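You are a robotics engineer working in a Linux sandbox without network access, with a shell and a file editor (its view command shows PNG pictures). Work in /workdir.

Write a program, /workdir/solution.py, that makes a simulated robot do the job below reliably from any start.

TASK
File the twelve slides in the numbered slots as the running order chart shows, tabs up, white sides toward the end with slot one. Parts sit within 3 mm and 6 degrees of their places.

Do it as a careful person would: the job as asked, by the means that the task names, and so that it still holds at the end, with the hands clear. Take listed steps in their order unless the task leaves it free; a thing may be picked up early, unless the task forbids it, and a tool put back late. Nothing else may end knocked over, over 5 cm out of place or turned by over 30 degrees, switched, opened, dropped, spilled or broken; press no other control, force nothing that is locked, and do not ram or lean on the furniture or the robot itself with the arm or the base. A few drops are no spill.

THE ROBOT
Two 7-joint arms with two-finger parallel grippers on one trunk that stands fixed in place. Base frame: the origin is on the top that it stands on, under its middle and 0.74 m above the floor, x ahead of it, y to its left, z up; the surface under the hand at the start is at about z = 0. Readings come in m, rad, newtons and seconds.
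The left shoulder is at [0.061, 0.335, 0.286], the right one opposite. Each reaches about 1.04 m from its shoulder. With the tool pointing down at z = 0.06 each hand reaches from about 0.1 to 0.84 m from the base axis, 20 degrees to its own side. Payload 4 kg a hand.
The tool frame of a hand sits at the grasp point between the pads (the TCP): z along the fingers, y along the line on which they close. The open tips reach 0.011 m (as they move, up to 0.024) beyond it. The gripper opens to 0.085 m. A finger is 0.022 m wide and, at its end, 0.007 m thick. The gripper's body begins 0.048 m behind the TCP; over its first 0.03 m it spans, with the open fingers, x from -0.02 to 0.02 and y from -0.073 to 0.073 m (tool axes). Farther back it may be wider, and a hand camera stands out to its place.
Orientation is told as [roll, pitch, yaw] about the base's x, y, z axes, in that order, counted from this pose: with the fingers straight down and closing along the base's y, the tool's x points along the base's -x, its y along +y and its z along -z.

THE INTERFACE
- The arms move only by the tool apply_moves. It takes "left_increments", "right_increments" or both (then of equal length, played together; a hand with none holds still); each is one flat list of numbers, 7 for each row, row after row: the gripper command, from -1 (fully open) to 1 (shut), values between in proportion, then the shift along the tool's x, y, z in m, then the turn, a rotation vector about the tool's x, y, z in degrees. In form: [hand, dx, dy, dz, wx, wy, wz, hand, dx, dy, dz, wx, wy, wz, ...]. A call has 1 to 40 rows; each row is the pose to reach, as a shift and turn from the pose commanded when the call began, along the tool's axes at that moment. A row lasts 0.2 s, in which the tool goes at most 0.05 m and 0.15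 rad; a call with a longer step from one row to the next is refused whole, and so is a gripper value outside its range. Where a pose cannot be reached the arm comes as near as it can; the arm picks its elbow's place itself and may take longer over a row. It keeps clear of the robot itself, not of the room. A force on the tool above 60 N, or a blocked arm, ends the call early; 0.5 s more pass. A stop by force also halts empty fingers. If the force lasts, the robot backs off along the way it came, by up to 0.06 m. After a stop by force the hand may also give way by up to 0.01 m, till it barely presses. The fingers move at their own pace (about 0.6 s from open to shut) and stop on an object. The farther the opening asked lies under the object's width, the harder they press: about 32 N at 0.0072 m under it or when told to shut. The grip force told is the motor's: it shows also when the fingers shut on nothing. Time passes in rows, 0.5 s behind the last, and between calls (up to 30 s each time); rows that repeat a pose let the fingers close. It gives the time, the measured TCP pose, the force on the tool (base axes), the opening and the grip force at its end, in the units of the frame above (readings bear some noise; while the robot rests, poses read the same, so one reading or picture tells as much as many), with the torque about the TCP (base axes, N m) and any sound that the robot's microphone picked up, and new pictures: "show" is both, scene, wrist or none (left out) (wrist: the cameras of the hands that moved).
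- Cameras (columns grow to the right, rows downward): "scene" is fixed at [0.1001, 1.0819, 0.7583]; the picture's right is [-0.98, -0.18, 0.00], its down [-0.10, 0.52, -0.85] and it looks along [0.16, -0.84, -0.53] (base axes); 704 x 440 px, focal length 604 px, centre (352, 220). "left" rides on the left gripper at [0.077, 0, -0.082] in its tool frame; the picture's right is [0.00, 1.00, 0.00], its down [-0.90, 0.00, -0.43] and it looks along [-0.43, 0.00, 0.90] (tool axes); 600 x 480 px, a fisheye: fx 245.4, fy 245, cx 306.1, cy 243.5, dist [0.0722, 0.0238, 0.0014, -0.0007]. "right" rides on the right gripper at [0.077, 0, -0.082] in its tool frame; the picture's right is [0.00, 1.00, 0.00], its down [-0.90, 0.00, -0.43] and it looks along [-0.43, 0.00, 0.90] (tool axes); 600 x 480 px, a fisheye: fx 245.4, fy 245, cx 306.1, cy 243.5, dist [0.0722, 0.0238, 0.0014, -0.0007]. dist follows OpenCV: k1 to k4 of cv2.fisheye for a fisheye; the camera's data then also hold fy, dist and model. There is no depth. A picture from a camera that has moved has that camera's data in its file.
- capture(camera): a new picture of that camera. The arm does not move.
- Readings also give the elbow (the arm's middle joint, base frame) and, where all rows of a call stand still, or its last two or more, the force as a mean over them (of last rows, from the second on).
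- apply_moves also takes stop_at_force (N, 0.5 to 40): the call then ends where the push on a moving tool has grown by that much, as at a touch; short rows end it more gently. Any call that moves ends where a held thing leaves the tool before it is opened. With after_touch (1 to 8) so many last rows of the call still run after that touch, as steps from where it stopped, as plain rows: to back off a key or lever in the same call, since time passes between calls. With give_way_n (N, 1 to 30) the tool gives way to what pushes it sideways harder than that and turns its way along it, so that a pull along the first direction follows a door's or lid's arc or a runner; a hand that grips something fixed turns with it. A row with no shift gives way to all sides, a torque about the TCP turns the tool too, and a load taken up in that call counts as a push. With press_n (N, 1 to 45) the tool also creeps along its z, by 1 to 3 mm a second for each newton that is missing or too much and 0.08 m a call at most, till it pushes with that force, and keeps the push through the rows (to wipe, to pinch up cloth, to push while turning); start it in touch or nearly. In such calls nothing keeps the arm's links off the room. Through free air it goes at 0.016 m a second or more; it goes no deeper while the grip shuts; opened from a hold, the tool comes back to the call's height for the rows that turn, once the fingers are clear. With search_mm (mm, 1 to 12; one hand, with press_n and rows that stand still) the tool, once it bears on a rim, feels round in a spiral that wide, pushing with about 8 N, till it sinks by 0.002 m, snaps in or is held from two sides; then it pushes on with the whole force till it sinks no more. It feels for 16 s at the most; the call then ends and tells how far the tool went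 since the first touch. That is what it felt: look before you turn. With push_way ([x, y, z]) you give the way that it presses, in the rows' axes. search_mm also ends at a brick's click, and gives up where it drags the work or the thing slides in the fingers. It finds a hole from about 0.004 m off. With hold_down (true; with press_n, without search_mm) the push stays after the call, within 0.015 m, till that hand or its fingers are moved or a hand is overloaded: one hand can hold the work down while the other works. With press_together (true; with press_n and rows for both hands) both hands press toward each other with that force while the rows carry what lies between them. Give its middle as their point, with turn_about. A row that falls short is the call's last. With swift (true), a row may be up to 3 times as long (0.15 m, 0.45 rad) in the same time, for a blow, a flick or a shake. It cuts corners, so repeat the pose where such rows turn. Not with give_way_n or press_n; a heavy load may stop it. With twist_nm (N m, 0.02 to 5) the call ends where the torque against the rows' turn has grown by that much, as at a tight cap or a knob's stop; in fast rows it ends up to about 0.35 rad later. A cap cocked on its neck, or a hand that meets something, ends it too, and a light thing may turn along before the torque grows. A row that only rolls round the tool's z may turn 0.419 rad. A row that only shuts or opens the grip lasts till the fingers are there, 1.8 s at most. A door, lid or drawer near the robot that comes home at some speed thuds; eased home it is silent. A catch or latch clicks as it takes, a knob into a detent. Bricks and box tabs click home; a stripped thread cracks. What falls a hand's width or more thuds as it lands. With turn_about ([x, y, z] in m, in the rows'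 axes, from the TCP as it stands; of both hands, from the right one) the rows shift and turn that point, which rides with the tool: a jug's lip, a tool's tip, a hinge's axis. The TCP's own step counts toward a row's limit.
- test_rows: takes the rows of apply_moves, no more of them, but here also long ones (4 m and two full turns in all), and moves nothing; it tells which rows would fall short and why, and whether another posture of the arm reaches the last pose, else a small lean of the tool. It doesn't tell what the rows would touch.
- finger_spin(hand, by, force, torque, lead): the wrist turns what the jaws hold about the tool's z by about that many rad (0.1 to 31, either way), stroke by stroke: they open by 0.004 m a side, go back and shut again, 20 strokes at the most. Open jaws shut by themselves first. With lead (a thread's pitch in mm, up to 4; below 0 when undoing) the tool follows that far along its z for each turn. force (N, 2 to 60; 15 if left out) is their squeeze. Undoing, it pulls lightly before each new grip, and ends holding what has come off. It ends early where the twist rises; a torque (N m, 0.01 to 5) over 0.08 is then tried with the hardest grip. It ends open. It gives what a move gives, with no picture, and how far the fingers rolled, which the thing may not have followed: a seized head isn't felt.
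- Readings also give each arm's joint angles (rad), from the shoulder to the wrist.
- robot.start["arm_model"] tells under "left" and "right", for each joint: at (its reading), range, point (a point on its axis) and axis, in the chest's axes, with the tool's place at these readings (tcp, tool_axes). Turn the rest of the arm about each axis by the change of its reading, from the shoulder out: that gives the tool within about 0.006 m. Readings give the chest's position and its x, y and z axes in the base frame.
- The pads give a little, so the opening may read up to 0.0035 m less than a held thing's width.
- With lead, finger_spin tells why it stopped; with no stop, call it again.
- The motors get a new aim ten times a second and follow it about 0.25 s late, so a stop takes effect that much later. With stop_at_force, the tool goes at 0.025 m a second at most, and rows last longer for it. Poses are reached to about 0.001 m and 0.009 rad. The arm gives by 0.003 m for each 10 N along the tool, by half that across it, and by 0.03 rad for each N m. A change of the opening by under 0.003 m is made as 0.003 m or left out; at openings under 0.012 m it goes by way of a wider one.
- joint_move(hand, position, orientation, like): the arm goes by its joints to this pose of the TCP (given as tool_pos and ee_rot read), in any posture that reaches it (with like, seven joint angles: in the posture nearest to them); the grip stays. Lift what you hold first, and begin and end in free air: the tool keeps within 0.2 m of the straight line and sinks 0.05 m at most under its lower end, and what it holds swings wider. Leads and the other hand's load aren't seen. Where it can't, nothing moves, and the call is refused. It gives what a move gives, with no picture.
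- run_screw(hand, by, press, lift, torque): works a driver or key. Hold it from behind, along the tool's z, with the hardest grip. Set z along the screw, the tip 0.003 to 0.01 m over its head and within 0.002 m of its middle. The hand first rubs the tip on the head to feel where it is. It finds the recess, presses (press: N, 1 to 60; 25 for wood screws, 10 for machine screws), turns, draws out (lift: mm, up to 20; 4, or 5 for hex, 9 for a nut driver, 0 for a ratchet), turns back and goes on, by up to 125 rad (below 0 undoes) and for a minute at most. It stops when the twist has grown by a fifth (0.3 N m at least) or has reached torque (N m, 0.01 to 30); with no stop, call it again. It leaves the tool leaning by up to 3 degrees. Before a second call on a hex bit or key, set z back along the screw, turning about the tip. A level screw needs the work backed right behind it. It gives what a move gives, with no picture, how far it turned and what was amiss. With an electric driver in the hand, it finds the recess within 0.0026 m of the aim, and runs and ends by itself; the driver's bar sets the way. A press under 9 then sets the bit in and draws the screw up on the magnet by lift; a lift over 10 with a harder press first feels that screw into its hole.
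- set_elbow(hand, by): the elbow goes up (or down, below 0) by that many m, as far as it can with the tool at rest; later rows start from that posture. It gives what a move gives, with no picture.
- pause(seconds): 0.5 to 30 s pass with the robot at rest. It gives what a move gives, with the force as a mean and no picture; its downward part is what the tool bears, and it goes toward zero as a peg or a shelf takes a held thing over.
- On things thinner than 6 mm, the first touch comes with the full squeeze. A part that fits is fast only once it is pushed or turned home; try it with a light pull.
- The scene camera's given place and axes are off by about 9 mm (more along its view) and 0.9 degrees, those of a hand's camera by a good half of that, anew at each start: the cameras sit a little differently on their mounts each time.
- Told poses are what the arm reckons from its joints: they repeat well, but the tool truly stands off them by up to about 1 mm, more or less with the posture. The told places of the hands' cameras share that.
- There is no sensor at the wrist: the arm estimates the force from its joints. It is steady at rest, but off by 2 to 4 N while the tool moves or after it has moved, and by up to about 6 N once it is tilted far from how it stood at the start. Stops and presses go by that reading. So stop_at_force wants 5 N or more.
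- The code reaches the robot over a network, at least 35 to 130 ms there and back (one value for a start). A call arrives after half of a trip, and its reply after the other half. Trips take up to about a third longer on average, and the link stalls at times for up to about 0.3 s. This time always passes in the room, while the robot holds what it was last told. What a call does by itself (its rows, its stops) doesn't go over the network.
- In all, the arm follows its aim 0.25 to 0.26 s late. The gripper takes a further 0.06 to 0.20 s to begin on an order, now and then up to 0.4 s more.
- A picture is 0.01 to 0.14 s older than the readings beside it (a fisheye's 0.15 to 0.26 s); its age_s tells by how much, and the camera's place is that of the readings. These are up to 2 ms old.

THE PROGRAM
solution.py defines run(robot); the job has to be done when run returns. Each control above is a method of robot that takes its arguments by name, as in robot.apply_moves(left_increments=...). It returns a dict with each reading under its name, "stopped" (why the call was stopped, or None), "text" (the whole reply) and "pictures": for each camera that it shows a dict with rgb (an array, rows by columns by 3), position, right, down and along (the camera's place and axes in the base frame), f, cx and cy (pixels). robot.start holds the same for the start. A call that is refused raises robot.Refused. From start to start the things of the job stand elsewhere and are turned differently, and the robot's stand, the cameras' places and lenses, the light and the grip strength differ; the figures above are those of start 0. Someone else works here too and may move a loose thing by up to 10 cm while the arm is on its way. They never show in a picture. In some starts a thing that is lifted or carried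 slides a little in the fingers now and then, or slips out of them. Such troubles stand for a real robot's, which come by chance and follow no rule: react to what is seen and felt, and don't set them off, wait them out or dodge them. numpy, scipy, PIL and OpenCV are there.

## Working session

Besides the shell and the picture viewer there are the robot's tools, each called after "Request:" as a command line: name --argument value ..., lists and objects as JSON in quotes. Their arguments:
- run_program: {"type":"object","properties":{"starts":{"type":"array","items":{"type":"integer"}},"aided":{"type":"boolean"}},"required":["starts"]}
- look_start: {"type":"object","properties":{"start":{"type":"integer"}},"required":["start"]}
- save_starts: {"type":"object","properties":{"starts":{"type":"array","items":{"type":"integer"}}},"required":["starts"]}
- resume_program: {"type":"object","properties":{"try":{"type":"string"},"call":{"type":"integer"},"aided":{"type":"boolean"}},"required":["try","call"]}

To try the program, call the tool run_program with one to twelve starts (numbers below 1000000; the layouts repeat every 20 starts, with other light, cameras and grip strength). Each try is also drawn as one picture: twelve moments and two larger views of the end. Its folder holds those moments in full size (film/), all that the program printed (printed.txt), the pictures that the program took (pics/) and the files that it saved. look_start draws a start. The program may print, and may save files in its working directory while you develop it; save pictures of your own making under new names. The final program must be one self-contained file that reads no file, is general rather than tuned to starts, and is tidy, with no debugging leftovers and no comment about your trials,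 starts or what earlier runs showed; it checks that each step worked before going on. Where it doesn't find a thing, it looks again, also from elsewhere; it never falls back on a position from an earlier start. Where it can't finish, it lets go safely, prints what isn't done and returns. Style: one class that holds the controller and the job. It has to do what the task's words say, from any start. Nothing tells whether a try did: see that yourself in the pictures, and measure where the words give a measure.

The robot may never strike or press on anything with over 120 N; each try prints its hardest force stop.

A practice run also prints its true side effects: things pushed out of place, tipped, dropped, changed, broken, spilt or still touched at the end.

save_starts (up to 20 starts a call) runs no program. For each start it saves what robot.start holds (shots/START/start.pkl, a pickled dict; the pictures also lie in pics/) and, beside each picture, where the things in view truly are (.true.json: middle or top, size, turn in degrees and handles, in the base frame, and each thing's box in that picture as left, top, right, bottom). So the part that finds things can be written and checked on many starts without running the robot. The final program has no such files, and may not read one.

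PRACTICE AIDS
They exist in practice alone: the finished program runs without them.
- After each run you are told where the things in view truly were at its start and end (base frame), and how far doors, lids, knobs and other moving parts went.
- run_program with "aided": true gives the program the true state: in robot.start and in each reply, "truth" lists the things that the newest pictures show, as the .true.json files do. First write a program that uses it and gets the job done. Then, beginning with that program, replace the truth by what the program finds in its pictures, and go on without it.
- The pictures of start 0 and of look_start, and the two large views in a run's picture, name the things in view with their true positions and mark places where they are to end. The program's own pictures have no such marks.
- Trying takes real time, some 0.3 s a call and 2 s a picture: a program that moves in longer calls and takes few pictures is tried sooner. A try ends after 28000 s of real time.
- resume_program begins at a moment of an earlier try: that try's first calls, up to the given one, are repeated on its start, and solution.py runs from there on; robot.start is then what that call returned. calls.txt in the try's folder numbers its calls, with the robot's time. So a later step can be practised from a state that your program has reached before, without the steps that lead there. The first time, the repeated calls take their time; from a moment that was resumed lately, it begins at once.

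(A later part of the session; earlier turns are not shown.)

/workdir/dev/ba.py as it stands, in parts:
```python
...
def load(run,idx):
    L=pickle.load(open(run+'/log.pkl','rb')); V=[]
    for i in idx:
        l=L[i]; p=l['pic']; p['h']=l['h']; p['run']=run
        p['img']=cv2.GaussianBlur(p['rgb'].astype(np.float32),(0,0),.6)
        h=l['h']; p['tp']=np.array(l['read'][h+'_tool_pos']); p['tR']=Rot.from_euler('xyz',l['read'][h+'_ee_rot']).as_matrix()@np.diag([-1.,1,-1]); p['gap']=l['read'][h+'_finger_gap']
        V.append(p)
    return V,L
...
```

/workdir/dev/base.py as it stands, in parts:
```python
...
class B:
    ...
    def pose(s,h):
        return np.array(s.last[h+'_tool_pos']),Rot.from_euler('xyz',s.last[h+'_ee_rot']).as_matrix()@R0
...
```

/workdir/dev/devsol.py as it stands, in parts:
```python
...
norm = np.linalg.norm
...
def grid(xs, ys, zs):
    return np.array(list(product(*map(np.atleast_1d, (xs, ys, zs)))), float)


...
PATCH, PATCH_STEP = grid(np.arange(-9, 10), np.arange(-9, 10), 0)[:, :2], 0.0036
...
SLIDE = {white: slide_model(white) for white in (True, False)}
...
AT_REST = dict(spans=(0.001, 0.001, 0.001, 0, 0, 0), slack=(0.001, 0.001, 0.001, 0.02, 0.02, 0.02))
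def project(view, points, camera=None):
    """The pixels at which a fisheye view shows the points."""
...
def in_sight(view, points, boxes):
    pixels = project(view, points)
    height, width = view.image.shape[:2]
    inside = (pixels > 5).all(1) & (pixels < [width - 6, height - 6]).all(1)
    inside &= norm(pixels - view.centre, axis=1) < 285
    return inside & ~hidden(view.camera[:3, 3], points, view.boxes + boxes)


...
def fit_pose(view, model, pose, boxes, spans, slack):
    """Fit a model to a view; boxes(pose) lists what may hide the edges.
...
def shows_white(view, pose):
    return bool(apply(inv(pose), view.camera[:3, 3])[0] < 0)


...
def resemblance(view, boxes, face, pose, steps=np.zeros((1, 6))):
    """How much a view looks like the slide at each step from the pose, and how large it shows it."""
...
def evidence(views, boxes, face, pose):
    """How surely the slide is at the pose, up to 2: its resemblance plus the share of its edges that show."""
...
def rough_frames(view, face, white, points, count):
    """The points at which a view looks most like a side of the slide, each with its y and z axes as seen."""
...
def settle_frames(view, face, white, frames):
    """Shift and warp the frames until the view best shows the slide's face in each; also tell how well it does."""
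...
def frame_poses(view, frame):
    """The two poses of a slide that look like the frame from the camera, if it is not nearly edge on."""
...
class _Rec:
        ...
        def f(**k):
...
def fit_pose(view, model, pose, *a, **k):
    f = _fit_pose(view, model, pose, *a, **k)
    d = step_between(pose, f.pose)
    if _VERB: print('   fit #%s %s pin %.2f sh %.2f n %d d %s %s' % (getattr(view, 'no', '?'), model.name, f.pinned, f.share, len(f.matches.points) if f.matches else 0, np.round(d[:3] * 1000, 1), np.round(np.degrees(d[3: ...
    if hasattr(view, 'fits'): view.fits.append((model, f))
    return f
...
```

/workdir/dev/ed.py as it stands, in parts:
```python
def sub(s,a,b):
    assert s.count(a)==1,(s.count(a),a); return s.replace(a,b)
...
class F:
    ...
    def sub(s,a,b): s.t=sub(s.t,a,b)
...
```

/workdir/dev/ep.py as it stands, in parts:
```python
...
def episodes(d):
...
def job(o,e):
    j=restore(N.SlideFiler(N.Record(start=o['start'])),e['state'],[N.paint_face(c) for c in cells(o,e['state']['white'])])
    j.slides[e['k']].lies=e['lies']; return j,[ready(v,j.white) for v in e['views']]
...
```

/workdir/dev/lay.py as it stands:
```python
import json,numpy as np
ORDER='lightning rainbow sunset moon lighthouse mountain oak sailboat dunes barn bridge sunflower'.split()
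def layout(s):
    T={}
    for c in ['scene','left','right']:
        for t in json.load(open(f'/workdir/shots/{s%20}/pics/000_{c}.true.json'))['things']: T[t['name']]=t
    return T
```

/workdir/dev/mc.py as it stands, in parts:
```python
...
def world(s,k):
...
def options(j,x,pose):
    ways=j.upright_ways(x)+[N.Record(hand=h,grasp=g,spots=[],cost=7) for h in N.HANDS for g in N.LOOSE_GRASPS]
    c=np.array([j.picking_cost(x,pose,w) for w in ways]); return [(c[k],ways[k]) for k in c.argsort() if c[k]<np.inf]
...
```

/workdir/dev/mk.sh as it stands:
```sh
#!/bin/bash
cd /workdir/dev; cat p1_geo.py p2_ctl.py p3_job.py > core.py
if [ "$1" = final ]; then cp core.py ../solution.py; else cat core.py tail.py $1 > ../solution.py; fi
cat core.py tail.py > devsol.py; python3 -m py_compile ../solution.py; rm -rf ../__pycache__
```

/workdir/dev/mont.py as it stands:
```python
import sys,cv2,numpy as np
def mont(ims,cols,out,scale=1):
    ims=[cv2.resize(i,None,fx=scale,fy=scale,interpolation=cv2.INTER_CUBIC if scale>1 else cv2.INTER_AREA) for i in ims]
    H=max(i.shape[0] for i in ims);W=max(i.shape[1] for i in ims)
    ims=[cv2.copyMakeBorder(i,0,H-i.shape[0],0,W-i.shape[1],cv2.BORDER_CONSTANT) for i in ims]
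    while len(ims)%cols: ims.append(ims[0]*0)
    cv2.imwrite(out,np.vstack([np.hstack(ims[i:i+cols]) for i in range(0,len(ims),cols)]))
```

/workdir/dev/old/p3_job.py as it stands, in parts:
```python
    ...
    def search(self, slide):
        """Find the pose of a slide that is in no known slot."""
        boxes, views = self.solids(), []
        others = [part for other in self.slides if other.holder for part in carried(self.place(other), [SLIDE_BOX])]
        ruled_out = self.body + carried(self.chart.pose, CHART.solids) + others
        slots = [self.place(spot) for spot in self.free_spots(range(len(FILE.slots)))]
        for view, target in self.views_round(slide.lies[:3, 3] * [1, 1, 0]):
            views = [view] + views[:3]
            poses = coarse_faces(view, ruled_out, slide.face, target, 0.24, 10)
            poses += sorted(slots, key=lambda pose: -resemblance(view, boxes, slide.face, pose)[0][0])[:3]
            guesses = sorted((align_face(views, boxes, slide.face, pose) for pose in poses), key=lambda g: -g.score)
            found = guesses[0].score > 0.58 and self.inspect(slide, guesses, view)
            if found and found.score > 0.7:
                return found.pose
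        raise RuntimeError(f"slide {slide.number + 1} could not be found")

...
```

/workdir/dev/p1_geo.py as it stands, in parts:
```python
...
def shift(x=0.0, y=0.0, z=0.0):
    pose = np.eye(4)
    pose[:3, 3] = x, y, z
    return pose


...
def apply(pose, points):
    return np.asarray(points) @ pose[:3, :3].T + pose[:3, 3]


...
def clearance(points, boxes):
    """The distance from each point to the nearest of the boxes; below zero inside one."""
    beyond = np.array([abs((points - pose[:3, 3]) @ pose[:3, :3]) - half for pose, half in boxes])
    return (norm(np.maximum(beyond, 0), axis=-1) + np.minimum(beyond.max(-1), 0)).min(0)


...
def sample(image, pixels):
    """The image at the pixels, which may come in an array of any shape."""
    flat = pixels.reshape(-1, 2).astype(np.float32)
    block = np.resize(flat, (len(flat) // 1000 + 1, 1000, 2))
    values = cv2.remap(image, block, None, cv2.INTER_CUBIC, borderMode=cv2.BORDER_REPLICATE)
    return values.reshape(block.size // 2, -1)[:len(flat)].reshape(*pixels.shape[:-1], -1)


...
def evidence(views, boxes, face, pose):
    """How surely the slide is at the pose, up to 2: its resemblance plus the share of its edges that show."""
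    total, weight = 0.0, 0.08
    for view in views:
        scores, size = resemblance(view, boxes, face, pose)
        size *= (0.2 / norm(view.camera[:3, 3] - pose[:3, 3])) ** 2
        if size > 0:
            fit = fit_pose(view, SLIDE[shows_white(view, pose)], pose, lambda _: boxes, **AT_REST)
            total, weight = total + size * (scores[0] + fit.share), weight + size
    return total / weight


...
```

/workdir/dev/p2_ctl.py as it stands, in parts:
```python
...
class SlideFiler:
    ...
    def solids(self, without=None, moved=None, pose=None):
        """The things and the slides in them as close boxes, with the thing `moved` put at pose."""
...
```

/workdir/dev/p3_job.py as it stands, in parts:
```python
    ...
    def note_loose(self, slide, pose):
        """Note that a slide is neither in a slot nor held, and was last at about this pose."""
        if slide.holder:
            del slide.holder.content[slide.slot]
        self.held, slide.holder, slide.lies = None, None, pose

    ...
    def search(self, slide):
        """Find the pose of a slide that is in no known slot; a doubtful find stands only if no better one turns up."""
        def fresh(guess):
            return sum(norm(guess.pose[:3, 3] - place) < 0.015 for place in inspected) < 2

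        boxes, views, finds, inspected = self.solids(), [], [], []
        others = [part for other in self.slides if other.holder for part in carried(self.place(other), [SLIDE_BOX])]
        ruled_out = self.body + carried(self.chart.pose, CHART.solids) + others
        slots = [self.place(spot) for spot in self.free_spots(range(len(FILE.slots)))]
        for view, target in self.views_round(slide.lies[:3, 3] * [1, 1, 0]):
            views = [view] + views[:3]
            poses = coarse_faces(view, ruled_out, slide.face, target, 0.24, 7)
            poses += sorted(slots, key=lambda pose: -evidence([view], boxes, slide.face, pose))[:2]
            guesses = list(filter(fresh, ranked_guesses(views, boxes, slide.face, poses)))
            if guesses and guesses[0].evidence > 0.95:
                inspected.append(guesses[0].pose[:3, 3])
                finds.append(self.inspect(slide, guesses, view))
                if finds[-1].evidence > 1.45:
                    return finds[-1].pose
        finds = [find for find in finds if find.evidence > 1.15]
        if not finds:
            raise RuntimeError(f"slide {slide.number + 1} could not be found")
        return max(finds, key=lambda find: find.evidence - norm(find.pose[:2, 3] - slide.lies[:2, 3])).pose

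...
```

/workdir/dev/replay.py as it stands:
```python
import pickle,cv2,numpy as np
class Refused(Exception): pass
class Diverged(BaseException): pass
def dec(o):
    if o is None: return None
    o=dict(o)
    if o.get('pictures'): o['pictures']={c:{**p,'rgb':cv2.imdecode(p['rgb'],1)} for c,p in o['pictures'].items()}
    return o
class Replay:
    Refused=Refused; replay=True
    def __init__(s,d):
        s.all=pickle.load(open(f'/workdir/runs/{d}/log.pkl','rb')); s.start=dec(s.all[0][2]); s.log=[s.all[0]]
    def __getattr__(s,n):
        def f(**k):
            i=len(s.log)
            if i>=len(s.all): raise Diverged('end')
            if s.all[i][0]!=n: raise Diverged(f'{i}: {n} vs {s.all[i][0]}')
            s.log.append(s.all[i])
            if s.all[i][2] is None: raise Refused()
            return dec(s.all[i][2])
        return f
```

```bash
cd /workdir/dev; ./mk.sh final; cat ok.py ev.sh bm.py cf2.py; ls ../runs | tail -20; du -sh ../runs; df -h /workdir | tail -1
```

```text
# judge aided runs by the last truth of each slide: ok.py PREFIX
import sys,glob,pickle,numpy as np
ORDER='lightning rainbow sunset moon lighthouse mountain oak sailboat dunes barn bridge sunflower'.split()
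for d in sorted(glob.glob(f'/workdir/runs/{sys.argv[1]}*')):
    L=pickle.load(open(d+'/log.pkl','rb')); T={}
    for n,k,o in L:
        for t in (o or {}).get('truth') or []: T[t['name']]=t
    f=T['slide file']; a=np.radians(f['yaw']); u=np.array([np.cos(a),np.sin(a)]); w=np.array([-u[1],u[0]]); bad=[]
    for k,n in enumerate(ORDER):
        t=T[n+' slide']; p=np.array(t['centre'][:2])-f['centre'][:2]; e=np.r_[p@u-(k-7.5)*.009,p@w-.0103,t['centre'][2]-.031]
        if abs(e).max()>.0025 or abs((t['yaw']-f['yaw']+270)%360-180)>4 or t['tilt']>5: bad.append((k+1,(e*1000).round().tolist(),t['tilt']))
    print(d.split('/')[-1],'OK' if not bad else bad[:4])
#!/bin/bash
# events of runs: ev.sh PREFIX
cd /workdir/runs
for d in $1*; do echo "== $d"; python3 - $d <<'P'
import sys,re
for l in open(sys.argv[1]+'/printed.txt'):
    l=l.strip()
    if l.startswith('SLIDE'): cur=l.split()[1]; continue
    m=re.match(r'hold #(\d+) ok (\d) sh (\S+) best (\S+) d \[(.*?)\] \[(.*?)\]',l)
    if m:
        d=list(map(float,m[5].split())); a=list(map(float,m[6].split()))
        if m[2]=='1' and max(map(abs,d))<8 and max(map(abs,a))<5 and float(m[4])+float(m[3])>1.15: continue
    elif re.match(r'seat #\d+ (0\.[5-9]\d|1.00)',l): continue
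    elif l.startswith(('fit #','CAL','insert file','test:','joint_move','cpu')) or 'slipped out' in l or not l or (l.startswith('ORDER') and 'OK flipped []' in l): continue
    l=re.sub(r'stopped in row (\d+) \(\w+ hand\): the (force|held thing).*',r'\2 row \1',l); l=re.sub(r'\[ +','[',re.sub(r' +',' ',l))
    if l.startswith('FORCED'): l='S'+cur+' '+l
    l=re.sub(r' n \[.*?\] up \[.*?\]| z \[.*|force \[.*|z in slide \[.*?\] ','',l)
    print(' ',l[:140])
P
done
from ep import *
import time,importlib; N._VERB=False
from multiprocessing import Pool
B=[b for b in pickle.load(open('cache/bm.pkl','rb')) if b[5]=='odd']; M=importlib.import_module(sys.argv[1]); KW=eval('dict(%s)'%(sys.argv[2] if len(sys.argv)>2 else '')); _O={}
C=N.grid(0,[-.02,.02],[-.02,.02])
def one(b):
    d,ei,i,k,p,kind=b
    if (d,ei) not in _O: _O.clear(); o=episodes(d); _O[d,ei]=job(o,o['E'][ei])
    j,V=_O[d,ei]; v=V[i]; T=p[:3,3]; others=[q for y in j.slides if y.holder and y.number!=k for q in N.carried(j.place(y),[N.SLIDE_BOX])]
    ruled=j.body+N.carried(j.chart.pose,N.CHART.solids)+others; t=time.time()
    P=M.coarse_faces(v,ruled,j.slides[k].face,T*[1,1,0]+[.03,.02,0],.24,40,**KW); t=time.time()-t; px=N.project(v,T[None])[0]
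    hit=[n//2 for n,q in enumerate(P) if N.norm(N.project(v,N.apply(q,C))-N.project(v,N.apply(p,C)),axis=1).mean()<7 and N.shows_white(v,p)==N.shows_white(v,q)]
    return (hit+[99])[0],t
if __name__=='__main__':
    R=Pool(2).map(one,B,chunksize=4); r=np.array([x[0] for x in R]); K=np.array([b[5] for b in B])
    print(sys.argv[1:],'t %.1f'%np.mean([x[1] for x in R]),[int((r<n).sum()) for n in (1,3,6,10,40)],end='')
    print('  missed',' '.join('%s.%d:%d'%(b[0][9:],b[1],x) for b,x in zip(B,r) if x>=6))
from devsol import *
import cf1,devsol
devsol._VERB=False
def coarse_faces(view, boxes, face, centre, radius, count, pre=50, **k):
    P=cf1.coarse_faces(view, boxes, face, centre, radius, pre, **{'poly':2,**k}); R=[]
    for a,b in zip(P[::2],P[1::2]):
        s=[resemblance(view,boxes,face,p) for p in (a,b)]; p=(a,b)[int(s[1][0][0]>s[0][0][0])]; sc,size=max(s,key=lambda x:x[0][0])
        sh=fit_pose(view, SLIDE[shows_white(view, p)], p, lambda _: boxes, **AT_REST).share if size else 0
        R.append(((sc[0]+sh)*size/(size+.08),a,b))
    return [p for r in sorted(R,key=lambda r:-r[0]) for p in r[1:]]
015_start1
015_start2
015_start5
015_start8
016_start28
016_start41
016_start42
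016_start43
016_start44
016_start45
016_start46
016_start47
016_start49
016_start50
017_start41
017_start52
017_start53
017_start54
017_start55
017_start56
1.2G	../runs
/dev/vda        252G  3.5G   78G   5% /
```

Request:
run_program --starts '[101,108]'

```text
start 101: the program ran to its end; ended at 456 s after 323 calls; force stops 0; side effects: none; picture: runs/018_start101/film.png
truly, at the start (base frame, m): slide file middle [0.371, 0.091, 0.019], turned 23.0 degrees; lightning slide middle [0.273, -0.202, 0.031], turned -87.0 degrees; rainbow slide middle [0.323, 0.234, 0.031], turned -64.0 degrees; sunset slide middle [0.337, -0.199, 0.055], turned -87.0 degrees; moon slide middle [0.345, 0.336, 0.055], turned -64.0 degrees; lighthouse slide middle [0.252, 0.382, 0.031], turned -64.0 degrees; mountain slide middle [0.333, -0.117, 0.055], turned -87.0 degrees; oak slide middle [0.38, 0.262, 0.055], turned -64.0 degrees; sailboat slide middle [0.341, -0.281, 0.055], turned -87.0 degrees; dunes slide middle [0.287, 0.308, 0.031], turned -64.0 degrees; barn slide middle [0.269, -0.12, 0.031], turned -87.0 degrees; bridge slide middle [0.309, 0.41, 0.055], turned -64.0 degrees; sunflower slide middle [0.277, -0.284, 0.031], turned -87.0 degrees; viewing rack middle [0.316, 0.322, 0.02], turned -64.0 degrees; running order chart middle [0.625, -0.066, 0.133], turned -90.0 degrees; viewing rack middle [0.305, -0.2, 0.02], turned -87.0 degrees
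truly, at the end (base frame, m): slide file middle [0.371, 0.091, 0.019], turned 23.0 degrees; lightning slide middle [0.305, 0.074, 0.031], turned -67.0 degrees; rainbow slide middle [0.313, 0.077, 0.031], turned -67.0 degrees; sunset slide middle [0.321, 0.082, 0.031], turned -67.0 degrees; moon slide middle [0.33, 0.084, 0.031], turned -67.0 degrees; lighthouse slide middle [0.338, 0.088, 0.031], turned -66.0 degrees; mountain slide middle [0.346, 0.092, 0.031], turned -67.0 degrees; oak slide middle [0.354, 0.095, 0.031], turned -67.0 degrees; sailboat slide middle [0.363, 0.099, 0.031], turned -67.0 degrees; dunes slide middle [0.371, 0.103, 0.031], turned -67.0 degrees; barn slide middle [0.379, 0.106, 0.031], turned -67.0 degrees; bridge slide middle [0.387, 0.109, 0.031], turned -67.0 degrees; sunflower slide middle [0.396, 0.113, 0.031], turned -67.0 degrees
All twelve slides are filed.

start 108: the program ran to its end; ended at 722 s after 432 calls; force stops 0; side effects: none; picture: runs/018_start108/film.png
truly, at the start (base frame, m): slide file middle [0.064, 0.151, 0.019], turned 81.0 degrees; lightning slide middle [0.13, -0.119, 0.031], turned -82.0 degrees; rainbow slide middle [0.277, 0.157, 0.031], turned -110.0 degrees; sunset slide middle [0.194, -0.11, 0.055], turned -82.0 degrees; moon slide middle [0.365, 0.213, 0.055], turned -110.0 degrees; lighthouse slide middle [0.332, 0.311, 0.031], turned -110.0 degrees; mountain slide middle [0.182, -0.029, 0.055], turned -82.0 degrees; oak slide middle [0.337, 0.135, 0.055], turned -110.0 degrees; sailboat slide middle [0.205, -0.191, 0.055], turned -82.0 degrees; dunes slide middle [0.304, 0.234, 0.031], turned -110.0 degrees; barn slide middle [0.118, -0.038, 0.031], turned -82.0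 degrees; bridge slide middle [0.392, 0.29, 0.055], turned -110.0 degrees; sunflower slide middle [0.142, -0.2, 0.031], turned -82.0 degrees; running order chart middle [0.564, 0.074, 0.133], turned -94.0 degrees; viewing rack middle [0.335, 0.223, 0.02], turned -110.0 degrees; magnifying glass middle [0.57, 0.49, 0.009], turned -70.0 degrees
truly, at the end (base frame, m): slide file middle [0.064, 0.151, 0.019], turned 81.0 degrees; lightning slide middle [0.042, 0.086, 0.031], turned -9.0 degrees; rainbow slide middle [0.044, 0.094, 0.031], turned -9.0 degrees; sunset slide middle [0.046, 0.103, 0.031], turned -9.0 degrees; moon slide middle [0.047, 0.112, 0.031], turned -8.0 degrees; lighthouse slide middle [0.048, 0.121, 0.031], turned -9.0 degrees; mountain slide middle [0.05, 0.13, 0.031], turned -9.0 degrees; oak slide middle [0.051, 0.139, 0.031], turned -8.0 degrees; sailboat slide middle [0.052, 0.148, 0.031], turned -8.0 degrees; dunes slide middle [0.054, 0.156, 0.031], turned -9.0 degrees; barn slide middle [0.055, 0.166, 0.031], turned -9.0 degrees; bridge slide middle [0.057, 0.174, 0.031], turned -9.0 degrees; sunflower slide middle [0.057, 0.183, 0.031], turned -9.0 degrees
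Slide 5 slipped out of the fingers; looking for it.
All twelve slides are filed.
```

```bash
cd /workdir/dev; cat cf1.py ep.py mc.py; cat ed.py
```

```text
from devsol import *
def detail(colours, basis):
    """Colours at the face's points, less their even shading, with hue counting more than brightness."""
    colours = colours - colours.mean(-2, keepdims=True)
    grey = colours.mean(-1)
    colours -= (0.5 * (grey + grey @ basis @ basis.T))[..., None]
    return colours.reshape(*colours.shape[:-2], -1)

def settle(view, face, white, frames, its=7, tb=1.3, ib=1.1):
    """frames (n,3,3): centre, y axis, z axis"""
    image = cv2.GaussianBlur(np.float32(view.image / view.white), (0, 0), ib)
    face = cv2.GaussianBlur(face, (0, 0), tb)
    places, tone = FACE[:, 1:], FRAME_TONES[white][1]
    terms = np.c_[np.ones(len(places)), places]
    basis = np.linalg.qr(terms)[0]
    looks = np.array([face_colours(face, places, t) for t in FRAME_TONES[white]])
    slopes = [(face_colours(face, places + d, tone) - face_colours(face, places - d, tone)) / 0.002 for d in 0.001 * np.eye(2)]
    model = np.array([looks[1], looks[2] - looks[1]] + [term[:, None] * slope for term in terms.T for slope in slopes])
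    solver = np.linalg.pinv(detail(model, basis))
    expected = detail(looks, basis); expected /= norm(expected, axis=1, keepdims=True)
    for i in range(its + 1):
        colours = sample(image, project(view, terms @ frames))
        seen = detail(colours, basis)
        if i == its: break
        c = seen @ solver
        warp = (c[:, 2:] / np.maximum(c[:, :1], 0.05)).reshape(-1, 3, 2)
        warp /= np.maximum(abs(warp / [[0.003], [0.15], [0.15]]).max((1, 2), keepdims=True), 1)
        frames = frames - warp @ frames[:, 1:]
    noise = 0.04 * (colours.mean((1, 2)) + 0.05)
    return frames, (seen @ expected.T).max(1) / np.sqrt((seen ** 2).sum(1) + seen.shape[1] * noise ** 2)

def coarse_faces(view, boxes, face, centre, radius, count, top=1500, poly=1, lum=0.5, its=7, tb=1.3, ib=1.1, pen=25):
    patterns, masks, turns = face_patterns(face)
    um, inverse = np.unique(masks, axis=0, return_inverse=True)
    x, y = PATCH.T
    terms = np.array([x * 0 + 1, x, y, x * x, y * y, x * y][:[1, 3, 6][poly]]).T
    bases = np.array([np.linalg.qr(m[:, None] * terms)[0] for m in um], np.float32)
    P = patterns.reshape(len(masks), -1, 3)
    P = P - (1 - lum) * P.mean(2, keepdims=True)
    if poly: P = P - bases[inverse] @ (bases[inverse].swapaxes(1, 2) @ P.mean(2, keepdims=True))
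    P = P.reshape(len(P), -1); P = np.float32(P / norm(P, axis=1, keepdims=True))
    span = np.arange(-radius, radius, PATCH_STEP)
    points = grid(centre[0] + span, centre[1] + span, [0.005, 0.05])
    points = points[(norm(points[:, :2] - centre[:2], axis=1) < radius) & in_sight(view, points, boxes)]
    sights, pixels = apply(inv(view.camera), points), project(view, points)
    scales = PATCH_STEP * view.focal[0] * 2 / (norm(sights, axis=1) + sights[:, 2])     # pixels to a step
    levels, areas, peaks = np.round(np.log(scales) / 0.12), 3 * masks.sum(1), []
    for level in np.unique(levels):
        part, scale = np.flatnonzero(levels == level), np.exp(0.12 * level)
        image = cv2.GaussianBlur(np.float32(view.image / view.white), (0, 0), 0.35 * scale)
        image -= (1 - lum) * image.mean(2, keepdims=True)
        patches = sample(image, pixels[part, None] + scale * PATCH)
        even = ((patches.sum(2) @ bases.swapaxes(0, 1).reshape(len(PATCH), -1)).reshape(len(part), len(um), -1) ** 2).sum(2) / 3
        spreads = ((patches ** 2).sum(2) @ um.T - even)[:, inverse] + 0.003 * lum ** 2 * areas
        scores = patches.reshape(len(part), -1) @ P.T / np.sqrt(spreads) * areas / (areas + pen)
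        peaks += zip(scores.max(1), scores.argmax(1), part)
    peaks = sorted(peaks, reverse=True)[:top]
    if its == 0: R = [(s, p, k) for s, p, k in peaks]
    found = []
    for white in (False, True):
        part = [(p, k) for _, p, k in peaks if (p >= len(turns) // 2) == white]
        if not part: continue
        poses = np.array([view.camera @ nudge(np.r_[sights[k], np.cross(Z, sights[k]) / (norm(sights[k, :2]) + 1e-9) * np.arctan2(norm(sights[k, :2]), sights[k, 2])]) @ turns[p][0] for p, k in part])
        frames = poses[:, :3, [3, 1, 2]].swapaxes(1, 2).copy()
        rays = frames[:, :1] - view.camera[:3, 3]; rays /= norm(rays, axis=2, keepdims=True)
        frames[:, 1:] -= (frames[:, 1:] @ rays.swapaxes(1, 2)) @ rays
        frames, scores = settle(view, face, white, frames, its, tb, ib)
        found += zip(scores, frames, [white] * len(part))
    poses, taken = [], []
    for score, frame, white in sorted(found, key=lambda f: -f[0]):
        if len(taken) >= count: break
        sight = frame[0] - view.camera[:3, 3]; ray = sight / norm(sight)
        axes = frame[1:] - np.outer(frame[1:] @ ray, ray)
        u, s, _ = np.linalg.svd(axes)
        place = view.camera[:3, 3] + sight / s[0]; px = project(view, frame[None, 0])[0]
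        if not (-0.025 < place[2] < 0.11 and s[1] / s[0] > 0.28) or any(norm(px - t) < 6 for t in taken): continue
        taken.append(px)
        for sign in (1, -1):
            a, b = axes / s[0] + sign * np.sqrt(1 - (s[1] / s[0]) ** 2) * np.outer(u[:, 1], ray)
            pose = shift(*place); pose[:3, :3] = np.array([np.cross(a, b), a, b]).T; poses.append(pose)
    return poses
# search episodes of earlier runs, as snapshots that the present code can use
import sys,os,io,pickle,contextlib,importlib.util,numpy as np,cv2
from replay import *
import devsol as N
N._VERB=False
ORDER='lightning rainbow sunset moon lighthouse mountain oak sailboat dunes barn bridge sunflower'.split()
def own(d):
    sp=importlib.util.spec_from_file_location('m',f'/workdir/runs/{d}/solution.py'); S=importlib.util.module_from_spec(sp); sys.dont_write_bytecode=True; sp.loader.exec_module(S); return S
def snap(j):
    return dict(things=[(t.model.name,t.pose,{s:(x.number,x.facing) for s,x in t.content.items()}) for t in j.things],mount=dict(j.mount),white=dict(j.white),clutter=j.clutter)
def episodes(d):
    c=f'/workdir/dev/cache/ep_{d}.pkl'
    if os.path.exists(c): return pickle.load(open(c,'rb'))
    S=own(d); r=Replay(d); E=[]; chart=[]; cur=[None]; racks=[]
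    ca=S.cell_appearance
    def ca2(view,boxes,pose,cell):
        if not chart or chart[-1][0] is not view: chart.append((view,pose))
        return ca(view,boxes,pose,cell)
    S.cell_appearance=ca2
    D=S._Dev; look=D.look; search=D.search
    def look2(s,hand,picture=None):
        v=look(s,hand,picture); v.png=r.all[v.no][2]['pictures'][hand]['rgb']; v.truth=r.all[v.no][2].get('truth')
        if cur[0] is not None: cur[0]['views'].append(v)
        return v
    def search2(s,slide):
        cur[0]=e=dict(run=d,k=slide.number,lies=slide.lies,state=snap(s),views=[],call=len(r.log),found=None); E.append(e)
        if FAST(e): return skip(s,e)
        e['found']=search(s,slide); cur[0]=None; return e['found']
    text=open(f'/workdir/runs/{d}/printed.txt').read()
    FAST=lambda e: False
    D.look=look2; D.search=search2
    with contextlib.redirect_stdout(io.StringIO()):
        try: D(r).run()
        except (Diverged,Exception) as e: why=repr(e)
        else: why='end'
    for v in D.views: v.image=None; v.fits=None
    for e in E:
        e['true']=next((t for v in e['views'] for t in v.truth or [] if t['name']==ORDER[e['k']]+' slide'),None)
    st=dict(r.all[0][2]); st['pictures']={h:{k:v for k,v in p.items() if k!='rgb'} for h,p in st['pictures'].items()}
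    o=dict(E=E,chart=chart,start=st,why=why); pickle.dump(o,open(c,'wb')); return o
def ready(v,white):
    if v.image is None: v.image=cv2.GaussianBlur(np.asarray(cv2.imdecode(v.png,1),np.float32),(0,0),0.6)
    v.white=white[v.hand]; v.fits=[]; return v
def cells(o,white):
    S=[[] for _ in N.CELLS]
    for v,p in o['chart']:
        for s,c in zip(S,N.CELLS): s+=filter(None,[N.cell_appearance(ready(v,white),[],p,c)])
    return [N.blend(s) for s in S]
def restore(j,st,faces):
    j.slides=[N.Record(number=k,face=faces[k],holder=None,lies=None,failed=[]) for k in range(12)]; j.things=[]; j.racks=[]
    for name,pose,content in st['things']:
        t=N.Record(model={'file':N.FILE,'rack':N.RACK,'chart':N.CHART}[name],pose=pose,content={}); j.things.append(t)
        if name=='rack': j.racks.append(t)
        else: setattr(j,name,t)
        for s,(k,f) in content.items(): j.note_put(j.slides[k],N.Record(holder=t,slot=s,facing=f))
    j.mount,j.white,j.clutter=st['mount'],st['white'],st['clutter']; return j
def job(o,e):
    j=restore(N.SlideFiler(N.Record(start=o['start'])),e['state'],[N.paint_face(c) for c in cells(o,e['state']['white'])])
    j.slides[e['k']].lies=e['lies']; return j,[ready(v,j.white) for v in e['views']]
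if __name__=='__main__':
    for d in sys.argv[1:]:
        o=episodes(d); print(d,o['why'],[(e['k'],e['call'],len(e['views']),e['true'] and e['true']['centre']) for e in o['E']],flush=True)
import sys,pickle,time,numpy as np,devsol as N
from lay import *
from collections import Counter
def world(s,k):
    st=pickle.load(open(f'/workdir/shots/{s}/start.pkl','rb')); j=N.SlideFiler(N.Record(start=st)); T=layout(s)
    def P(t,dy): return N.shift(*t['centre'][:2])@N.turn(N.Z,np.radians(t['yaw']+dy))
    j.file=N.Record(model=N.FILE,pose=P(T['slide file'],0)@N.shift(y=0.0103),content={}); c=T['running order chart']
    j.chart=N.Record(model=N.CHART,pose=P(c,90)@N.shift(x=-.097),content={}); S=[T[n+' slide'] for n in ORDER]
    for idx in ([1,8,4,6,3,10],[11,0,9,7,2,5]):
        m=np.mean([S[i]['centre'] for i in idx],0); r=N.Record(model=N.RACK,pose=N.shift(*m[:2])@N.turn(N.Z,np.radians(S[idx[0]]['yaw']+90)),content={}); j.racks.append(r)
        for slot,i in enumerate(idx): r.content[slot]=N.Record(holder=r,slot=slot,facing=np.eye(4),number=i,failed=[])
    j.things=[j.chart,*j.racks,j.file]; j.slides=sorted((x for r in j.racks for x in r.content.values()),key=lambda x:x.number); j.clutter=np.zeros((0,3))
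    for x in j.slides[:k]: j.note_loose(x,None); j.note_put(x,j.home(x))
    return j
def options(j,x,pose):
    ways=j.upright_ways(x)+[N.Record(hand=h,grasp=g,spots=[],cost=7) for h in N.HANDS for g in N.LOOSE_GRASPS]
    c=np.array([j.picking_cost(x,pose,w) for w in ways]); return [(c[k],ways[k]) for k in c.argsort() if c[k]<np.inf]
if __name__=='__main__':
  rng=np.random.default_rng(0); C=Counter()
  for s in range(20):
    for _ in range(8):
        k=rng.integers(12); j=world(s,k); x=j.slides[k]; a=j.place(x)[:3,3]; b=j.place(j.home(x))[:3,3]; j.note_loose(x,None)
        while True:
            p=a+(b-a)*rng.uniform()+rng.normal(0,.05,3); pose=N.shift(p[0],p[1],.0015)@j.flat(rng.choice([-1,1]),rng.uniform(0,7))
            if N.clearance(N.apply(pose,N.grid(0,np.linspace(-.025,.025,5),np.linspace(-.025,.025,5))),j.solids()).min()>0: break
        t=time.time(); O=options(j,x,pose); t=time.time()-t
        kind='none' if not O else 'direct' if O[0][1].spots else 'diag' if O[0][1].grasp.width>.06 else 'lift'
        if not O and next(j.drags(x,pose),None): kind='drag'
        C[kind]+=1
        if kind in('none','drag','diag'): print(s,k,p[:2].round(3),kind,len(O),round(t,1))
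  print(C)
def sub(s,a,b):
    assert s.count(a)==1,(s.count(a),a); return s.replace(a,b)
def block(s,a,b,new):
    assert s.count(a)==1,(s.count(a),a); i=s.index(a); j=s.index(b,i); return s[:i]+new+s[j:]
class F:
    def __init__(s,n): s.n=n
    def __enter__(s): s.t=open(s.n).read(); return s
    def __exit__(s,e,*a):
        if e is None: open(s.n,'w').write(s.t)
    def sub(s,a,b): s.t=sub(s.t,a,b)
    def block(s,a,b,n): s.t=block(s.t,a,b,n)
```

```bash
cd /workdir/dev; export OMP_NUM_THREADS=1 OPENBLAS_NUM_THREADS=1; cat > cf3.py <<'E'
from devsol import *
import devsol
devsol._VERB=False
def coarse_faces(view, boxes, face, centre, radius, count, rank=0, top=1000, pre=50, nb=0):
    span = np.arange(-radius, radius, PATCH_STEP)
    points = grid(centre[0] + span, centre[1] + span, [0.005, 0.05])
    points = points[(norm(points[:, :2] - centre[:2], axis=1) < radius) & in_sight(view, points, boxes)]
    found = [hit for white in (True, False)
             for hit in settle_frames(view, face, white, rough_frames(view, face, white, points, top))]
    pairs, pixels = [], []
    for s, frame in sorted(found, key=lambda hit: -hit[0]):
        pair, pixel = frame_poses(view, frame), project(view, frame[0])
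        if len(pairs) < pre and pair and -0.025 < pair[0][2, 3] < 0.11 and all(norm(pixel - p) > 6 for p in pixels):
            pairs.append(sorted(pair, key=lambda pose: -resemblance(view, boxes, face, pose)[0][0])+[s])
            pixels.append(pixel)
    def key(pair):
        p=pair[0]
        if rank==0: return evidence([view], boxes, face, p)
        if rank==3: return pair[2]
        if rank==4: return max(evidence([view], boxes, face, q) for q in pair[:2])
        sc,size=resemblance(view,boxes,face,p); sh=fit_pose(view, SLIDE[shows_white(view, p)], p, lambda _: boxes, **AT_REST).share if size else 0
        if rank==1: return (sc[0]+sh)*size/(size+.08)
        if rank==2: return (2*sc[0]+sh)*size/(size+.08)
    pairs.sort(key=lambda pair: -key(pair))
    return [pose for pair in pairs[:count] for pose in pair[:2]]
E
for k in rank=1 rank=2 rank=3 rank=4; do python3 bm.py cf3 $k; done
```

```text
['cf3', 'rank=1'] t 4.3 [22, 24, 26, 29, 29]  missed 1.2:99 1.2:9 1.2:9 5.5:99 5.5:99 5.5:99 54.9:99 55.0:7 55.0:99 55.0:99 55.0:99
['cf3', 'rank=2'] t 4.5 [23, 25, 26, 27, 29]  missed 1.2:99 1.2:13 1.2:12 5.5:99 5.5:99 5.5:99 41.0:7 54.9:99 55.0:99 55.0:99 55.0:99
['cf3', 'rank=3'] t 3.5 [20, 23, 24, 25, 29]  missed 1.2:99 1.2:22 1.2:10 5.5:99 5.5:99 5.5:99 41.0:12 54.9:12 54.9:99 55.0:8 55.0:99 55.0:99 55.0:99
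['cf3', 'rank=4'] t 5.2 [23, 24, 25, 25, 29]  missed 1.2:99 1.2:32 1.2:38 5.5:99 5.5:99 5.5:99 54.9:99 55.0:15 55.0:99 55.0:17 55.0:99 55.0:99
```

```bash
cd /workdir/dev; cat bm0.py; cat zz.py pv.py; python3 - <<'E'
import pickle,numpy as np
B=pickle.load(open('cache/bm.pkl','rb'))
from collections import Counter
print(Counter((b[0],b[1],b[3],b[5]) for b in B if b[5]=='odd'))
seen=set()
for b in B:
    if b[5]=='odd' and b[:2] not in seen:
        seen.add(b[:2]); print(b[0],b[1],b[3],b[4][:3,3].round(4),'n',b[4][:3,0].round(2),'up',b[4][:3,2].round(2))
E
```

```text
# benchmark cases: (run, episode, view index, slide, true pose, kind)
from f3 import *
import glob
rng=np.random.default_rng(0); B=[]
for f in sorted(glob.glob('cache/ep_*.pkl')):
    d=f[9:-4]; o=episodes(d)
    for ei,e in enumerate(o['E']):
        j,V=job(o,e); T=np.array(e['true']['centre']); flat=T[2]<.003; boxes=j.solids()
        if e['found'] is not None and N.norm(e['found'][:3,3]-T)<.004: p=e['found']
        else:
            try: p=true_pose(d,ei).pose
            except Exception as x: print('no pose',d,ei); p=None
        if p is not None:
            ok=[i for i,v in enumerate(V) if N.resemblance(v,boxes,j.slides[0].face,p)[1]>.42 and N.norm(v.camera[:3,3]-T)<.33]
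            if not flat: ok=[i for i in ok if N.norm(V[i].camera[:3,3]-T)>.215] or ok
            B+=[(d,ei,i,e['k'],p,'flat' if flat else 'odd') for i in (ok[:1] if flat and ei%2==0 else [] if flat else ok[:7])]
        S=[(i,x.number,j.place(x)) for i,v in enumerate(V[:8]) for x in j.slides if x.holder and x.holder is not j.file and .18<N.norm(v.camera[:3,3]-j.place(x)[:3,3])<.3 and N.resemblance(v,j.solids(x),x.face,j.place(x))[1]>.45]
        S.sort(key=lambda s:rng.uniform()-.5*(s[1] in (0,3,8,9,10)))
        B+=[(d,ei,i,k,p,'rack') for i,k,p in S[:1]]
        for v in V: v.image=None
pickle.dump(B,open('cache/bm.pkl','wb'))
from collections import Counter; print(Counter(b[5] for b in B),Counter(b[3] for b in B))
# zoomed views of a point: zz.py RUN x y z call_from call_to [n]
import sys,pickle,cv2,numpy as np,devsol as N
def crops(run,P,a,b,n,R=.07,S=300):
    L=pickle.load(open(f'/workdir/runs/{run}/log.pkl','rb')); C=[]
    for i in range(a,min(b,len(L))):
        if L[i][0]!='capture': continue
        p=list(L[i][2]['pictures'].values())[0]; cam=N.SlideFiler.told_camera(p)
        v=N.Record(camera=cam,focal=np.array([p['f'],p['fy']]),distortion=np.array(p['dist']),centre=np.array([p['cx'],p['cy']]))
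        d=P-cam[:3,3]; r=N.norm(d); d/=r; px=N.project(v,P[None])[0]
        if N.norm(px-v.centre)>230 or px[1]>330: continue
        u=np.cross(d,N.Z); u/=N.norm(u); w=np.cross(d,u); g=np.linspace(-R,R,S)
        im=cv2.imdecode(p['rgb'],1)[...,::-1].copy(); im=N.sample(im,N.project(v,P+g[None,:,None]*u+g[:,None,None]*w)).copy()
        cv2.putText(im,str(i),(5,20),0,.6,(0,255,255),2); C.append((r,i,im))
    return [c[2] for c in sorted(sorted(C,key=lambda c:c[0])[:n],key=lambda c:c[1])]
if __name__=='__main__':
    rows=[]
    for s in sys.argv[1:]:
        a=s.split(','); ims=crops(a[0],np.array(a[1:4],float),int(a[4]),int(a[5]),5); rows.append(np.hstack((ims+[ims[0]*0]*5)[:5]))
    cv2.imwrite('/tmp/m.png',np.vstack(rows))
import sys,pickle,cv2,numpy as np
from mont import mont
L=pickle.load(open(f'/workdir/runs/{sys.argv[1]}/log.pkl','rb')); full=sys.argv[2]=='full'; ims=[]
for n in map(int,sys.argv[2+full:]):
    p=list(L[n][2]['pictures'].values())[0]; im=cv2.imdecode(p['rgb'],1)[...,::-1].copy()
    if not full: im=cv2.resize(im[130:400,170:440],None,fx=2,fy=2,interpolation=cv2.INTER_CUBIC)
    cv2.putText(im,str(n),(5,20),0,.7,(0,255,255),2); ims.append(im)
mont(ims,3,'/tmp/m.png')
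Counter({('015_start5', 5, 3, 'odd'): 7, ('017_start54', 9, 10, 'odd'): 7, ('017_start55', 0, 3, 'odd'): 7, ('016_start41', 0, 0, 'odd'): 4, ('014_start1', 2, 1, 'odd'): 3, ('015_start2', 2, 1, 'odd'): 3, ('015_start1', 2, 1, 'odd'): 2, ('015_start1', 6, 3, 'odd'): 2, ('016_start45', 1, 8, 'odd'): 1, ('017_start54', 5, 9, 'odd'): 1})
014_start1 2 1 [0.2354 0.2669 0.0191] n [-0.93 -0.36 -0.01] up [ 0.36 -0.93 -0.01]
015_start1 2 1 [0.2697 0.1941 0.0245] n [ 0.91  0.42 -0.  ] up [-0.42  0.91  0.  ]
015_start1 6 3 [0.3254 0.0832 0.0473] n [0.91 0.36 0.23] up [-0.39  0.51  0.77]
015_start2 2 1 [0.3643 0.3277 0.0181] n [ 0.06 -0.02 -1.  ] up [ 0.97 -0.23  0.06]
015_start5 5 3 [0.3272 0.1111 0.0243] n [0.64 0.33 0.7 ] up [ 0.48 -0.88 -0.03]
016_start41 0 0 [ 0.2713 -0.2014  0.0369] n [ 0.98  0.05 -0.19] up [0.19 0.03 0.98]
016_start45 1 8 [0.2042 0.3019 0.0349] n [ 0.98 -0.18  0.1 ] up [-0.14 -0.22  0.96]
017_start54 5 9 [ 0.2471 -0.003   0.0248] n [ 0.25 -0.97  0.  ] up [-0.97 -0.25  0.02]
017_start54 9 10 [ 0.2739 -0.0547  0.0124] n [ 0.33  0.06 -0.94] up [0.38 0.91 0.19]
017_start55 0 3 [0.2561 0.0211 0.0464] n [-0.39  0.84 -0.39] up [-0.77 -0.06  0.64]
```

```bash
cd /workdir/dev; cat > bv2.py <<'E'
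from ep import *
B=[b for b in pickle.load(open('cache/bm.pkl','rb')) if b[5]=='odd']
rows=[]
for key in (('015_start5',5),('017_start54',9),('017_start55',0),('015_start1',2)):
    o=episodes(key[0]); j,V=job(o,o['E'][key[1]]); ims=[]
    for b in B:
        if b[:2]!=key: continue
        v=V[b[2]]; P=b[4][:3,3]; d=P-v.camera[:3,3]; r=N.norm(d); d/=r
        u=np.cross(d,N.Z); u/=N.norm(u); w=np.cross(d,u); g=np.linspace(-.05,.05,220)
        im=np.clip(N.sample(v.image,N.project(v,P+g[None,:,None]*u+g[:,None,None]*w)),0,255).astype(np.uint8)[...,::-1].copy()
        cv2.putText(im,'%d %.2f'%(b[2],r),(5,20),0,.6,(0,255,255),2); ims.append(im)
    rows.append(np.hstack((ims+[ims[0]*0]*7)[:7]))
cv2.imwrite('/tmp/m.png',np.vstack(rows))
E
python3 bv2.py
```

```text
(no output)
```

View /tmp/m.png

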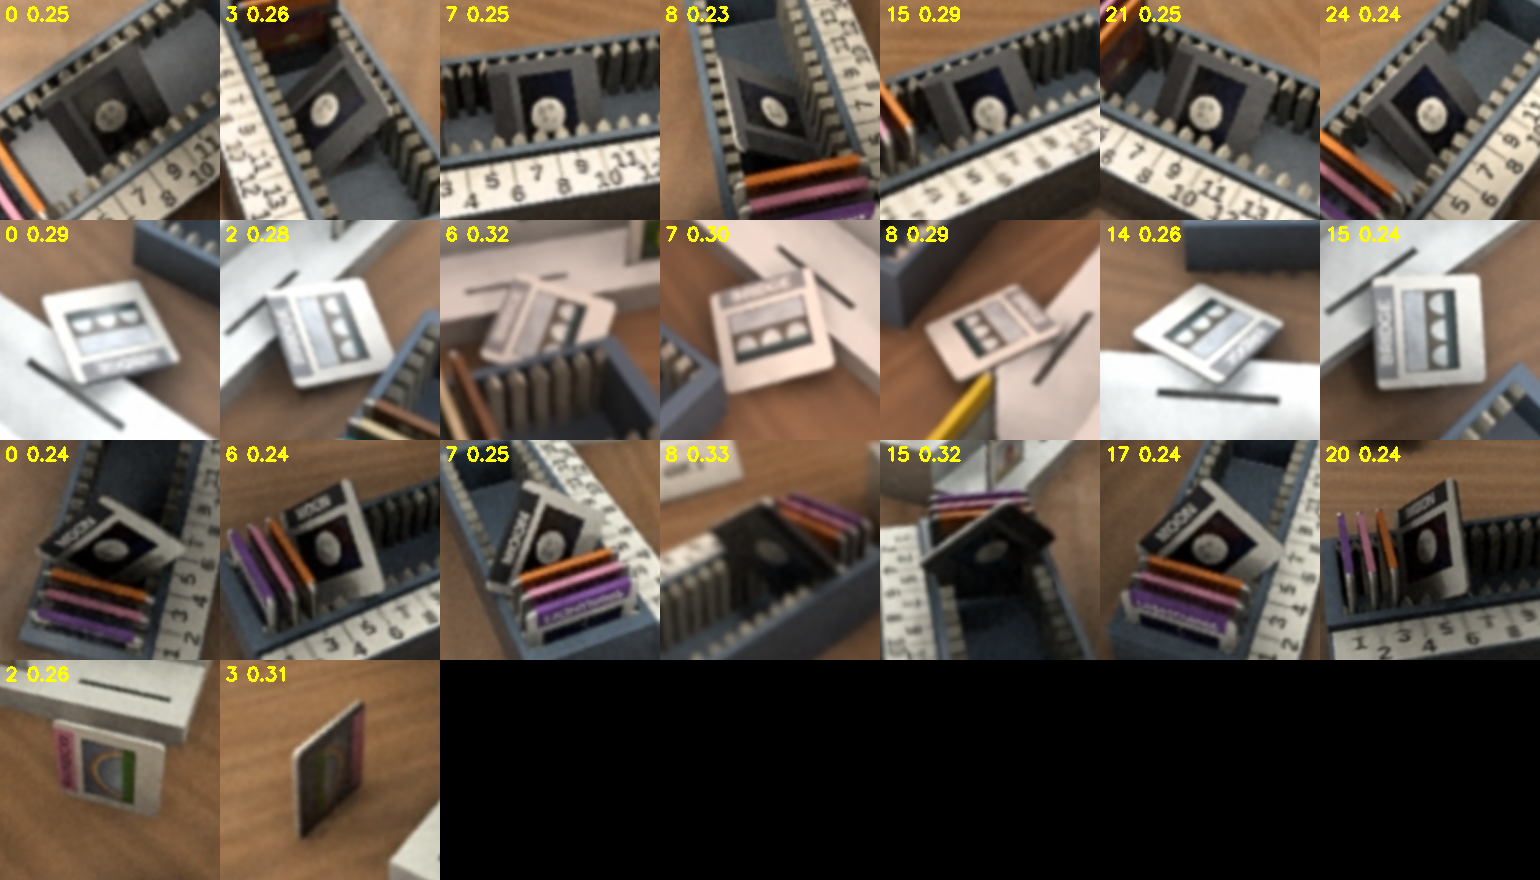

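```bash
cd /workdir/dev; export OMP_NUM_THREADS=1 OPENBLAS_NUM_THREADS=1; cp p1_geo.py p2_ctl.py p3_job.py old/; python3 - <<'E'
from ed import F
with F('p1_geo.py') as f:
    f.sub('''    total, weight = 0.0, 0.08
    for view in views:
        scores, size = resemblance(view, boxes, face, pose)
        size *= (0.2 / norm(view.camera[:3, 3] - pose[:3, 3])) ** 2
''','''    total, weight = 0.0, 0.08
    distances = [norm(view.camera[:3, 3] - pose[:3, 3]) for view in views]
    for view, distance in zip(views, distances):
        scores, size = resemblance(view, boxes, face, pose)
        size *= (min(distances) / distance) ** 2
''')
with F('p3_job.py') as f:
    f.sub("target, 0.24, 7)","target, 0.24, 10)")
    f.sub("guesses[0].evidence > 0.95","guesses[0].evidence > 1.0")
E
./mk.sh; ./mk.sh final; python3 bm.py devsol
cat > g2.py <<'E'
from mc import *
import sys
def P(c,n,u):
    n=np.array(n,float); n/=N.norm(n); u=np.array(u,float); u-=n*(u@n); u/=N.norm(u); p=N.shift(*c); p[:3,:3]=np.array([n,np.cross(u,n),u]).T; return p
CASES=[('41 slant',1,3,P((0.2897,0.3493,0.0333),[0.51,0.24,-0.83],[-0.58,0.81,-0.13])),
('1 diamond',1,3,P((0.3254,0.0832,0.0473),[.91,.36,.23],[-.39,.51,.77])),
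('2 low step',2,1,P((0.3643,0.3277,0.0181),[.06,-.02,-1],[.97,-.23,.06])),
('8 boxed',8,0,P((0.0843,0.0399,0.0015),[0,0,-1],[.99,-.16,0])),
('5 in file',5,3,P((0.3272,0.1111,0.0243),[0.64,0.33,0.7],[0.48,-0.88,-0.03])),
('54 lean',14,10,P((0.2739,-0.0547,0.0124),[0.33,0.06,-0.94],[0.38,0.91,0.19])),
('55 diamond',15,3,P((0.2561,0.0211,0.0464),[-0.39,0.84,-0.39],[-0.77,-0.06,0.64]))]
if __name__=='__main__':
  for name,s,k,p in CASES:
    j=world(s,k); x=j.slides[k]; j.note_loose(x,None); t=time.time(); O=options(j,x,p)
    print(name,len(O),'t %.1f'%(time.time()-t),'overlap %.4f'%N.clearance(N.apply(p,N.SLIDE_CORNERS),j.solids()+[N.TABLE]).min(),[(round(c,1),w.hand[0],bool(w.spots),w.grasp.width,round(np.degrees(np.arccos(-(p@w.grasp.pose)[2,2])))) for c,w in O[:3]])
E
python3 g2.py
```

```text
['devsol'] t 4.2 [22, 24, 26, 29, 29]  missed 1.2:99 1.2:9 1.2:9 5.5:99 5.5:99 5.5:99 54.9:99 55.0:7 55.0:99 55.0:99 55.0:99
41 slant 0 t 1.4 overlap 0.0004 []
1 diamond 8 t 1.4 overlap 0.0062 [(np.float64(12.8), 'l', False, 0.068, 15), (np.float64(12.8), 'r', False, 0.068, 15), (np.float64(12.8), 'l', False, 0.068, 15)]
2 low step 0 t 0.7 overlap 0.0015 []
8 boxed 0 t 0.2 overlap 0.0000 []
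5 in file 20 t 0.8 overlap -0.0001 [(np.float64(9.8), 'r', False, 0.05, 25), (np.float64(9.8), 'l', False, 0.05, 25), (np.float64(9.8), 'l', False, 0.05, 25)]
54 lean 6 t 1.9 overlap -0.0002 [(np.float64(10.4), 'l', False, 0.05, 20), (np.float64(10.9), 'r', False, 0.05, 12), (np.float64(11.2), 'l', False, 0.05, 20)]
55 diamond 6 t 1.2 overlap 0.0022 [(np.float64(13.6), 'r', False, 0.068, 7), (np.float64(13.6), 'l', False, 0.068, 7), (np.float64(13.7), 'r', False, 0.068, 7)]
```

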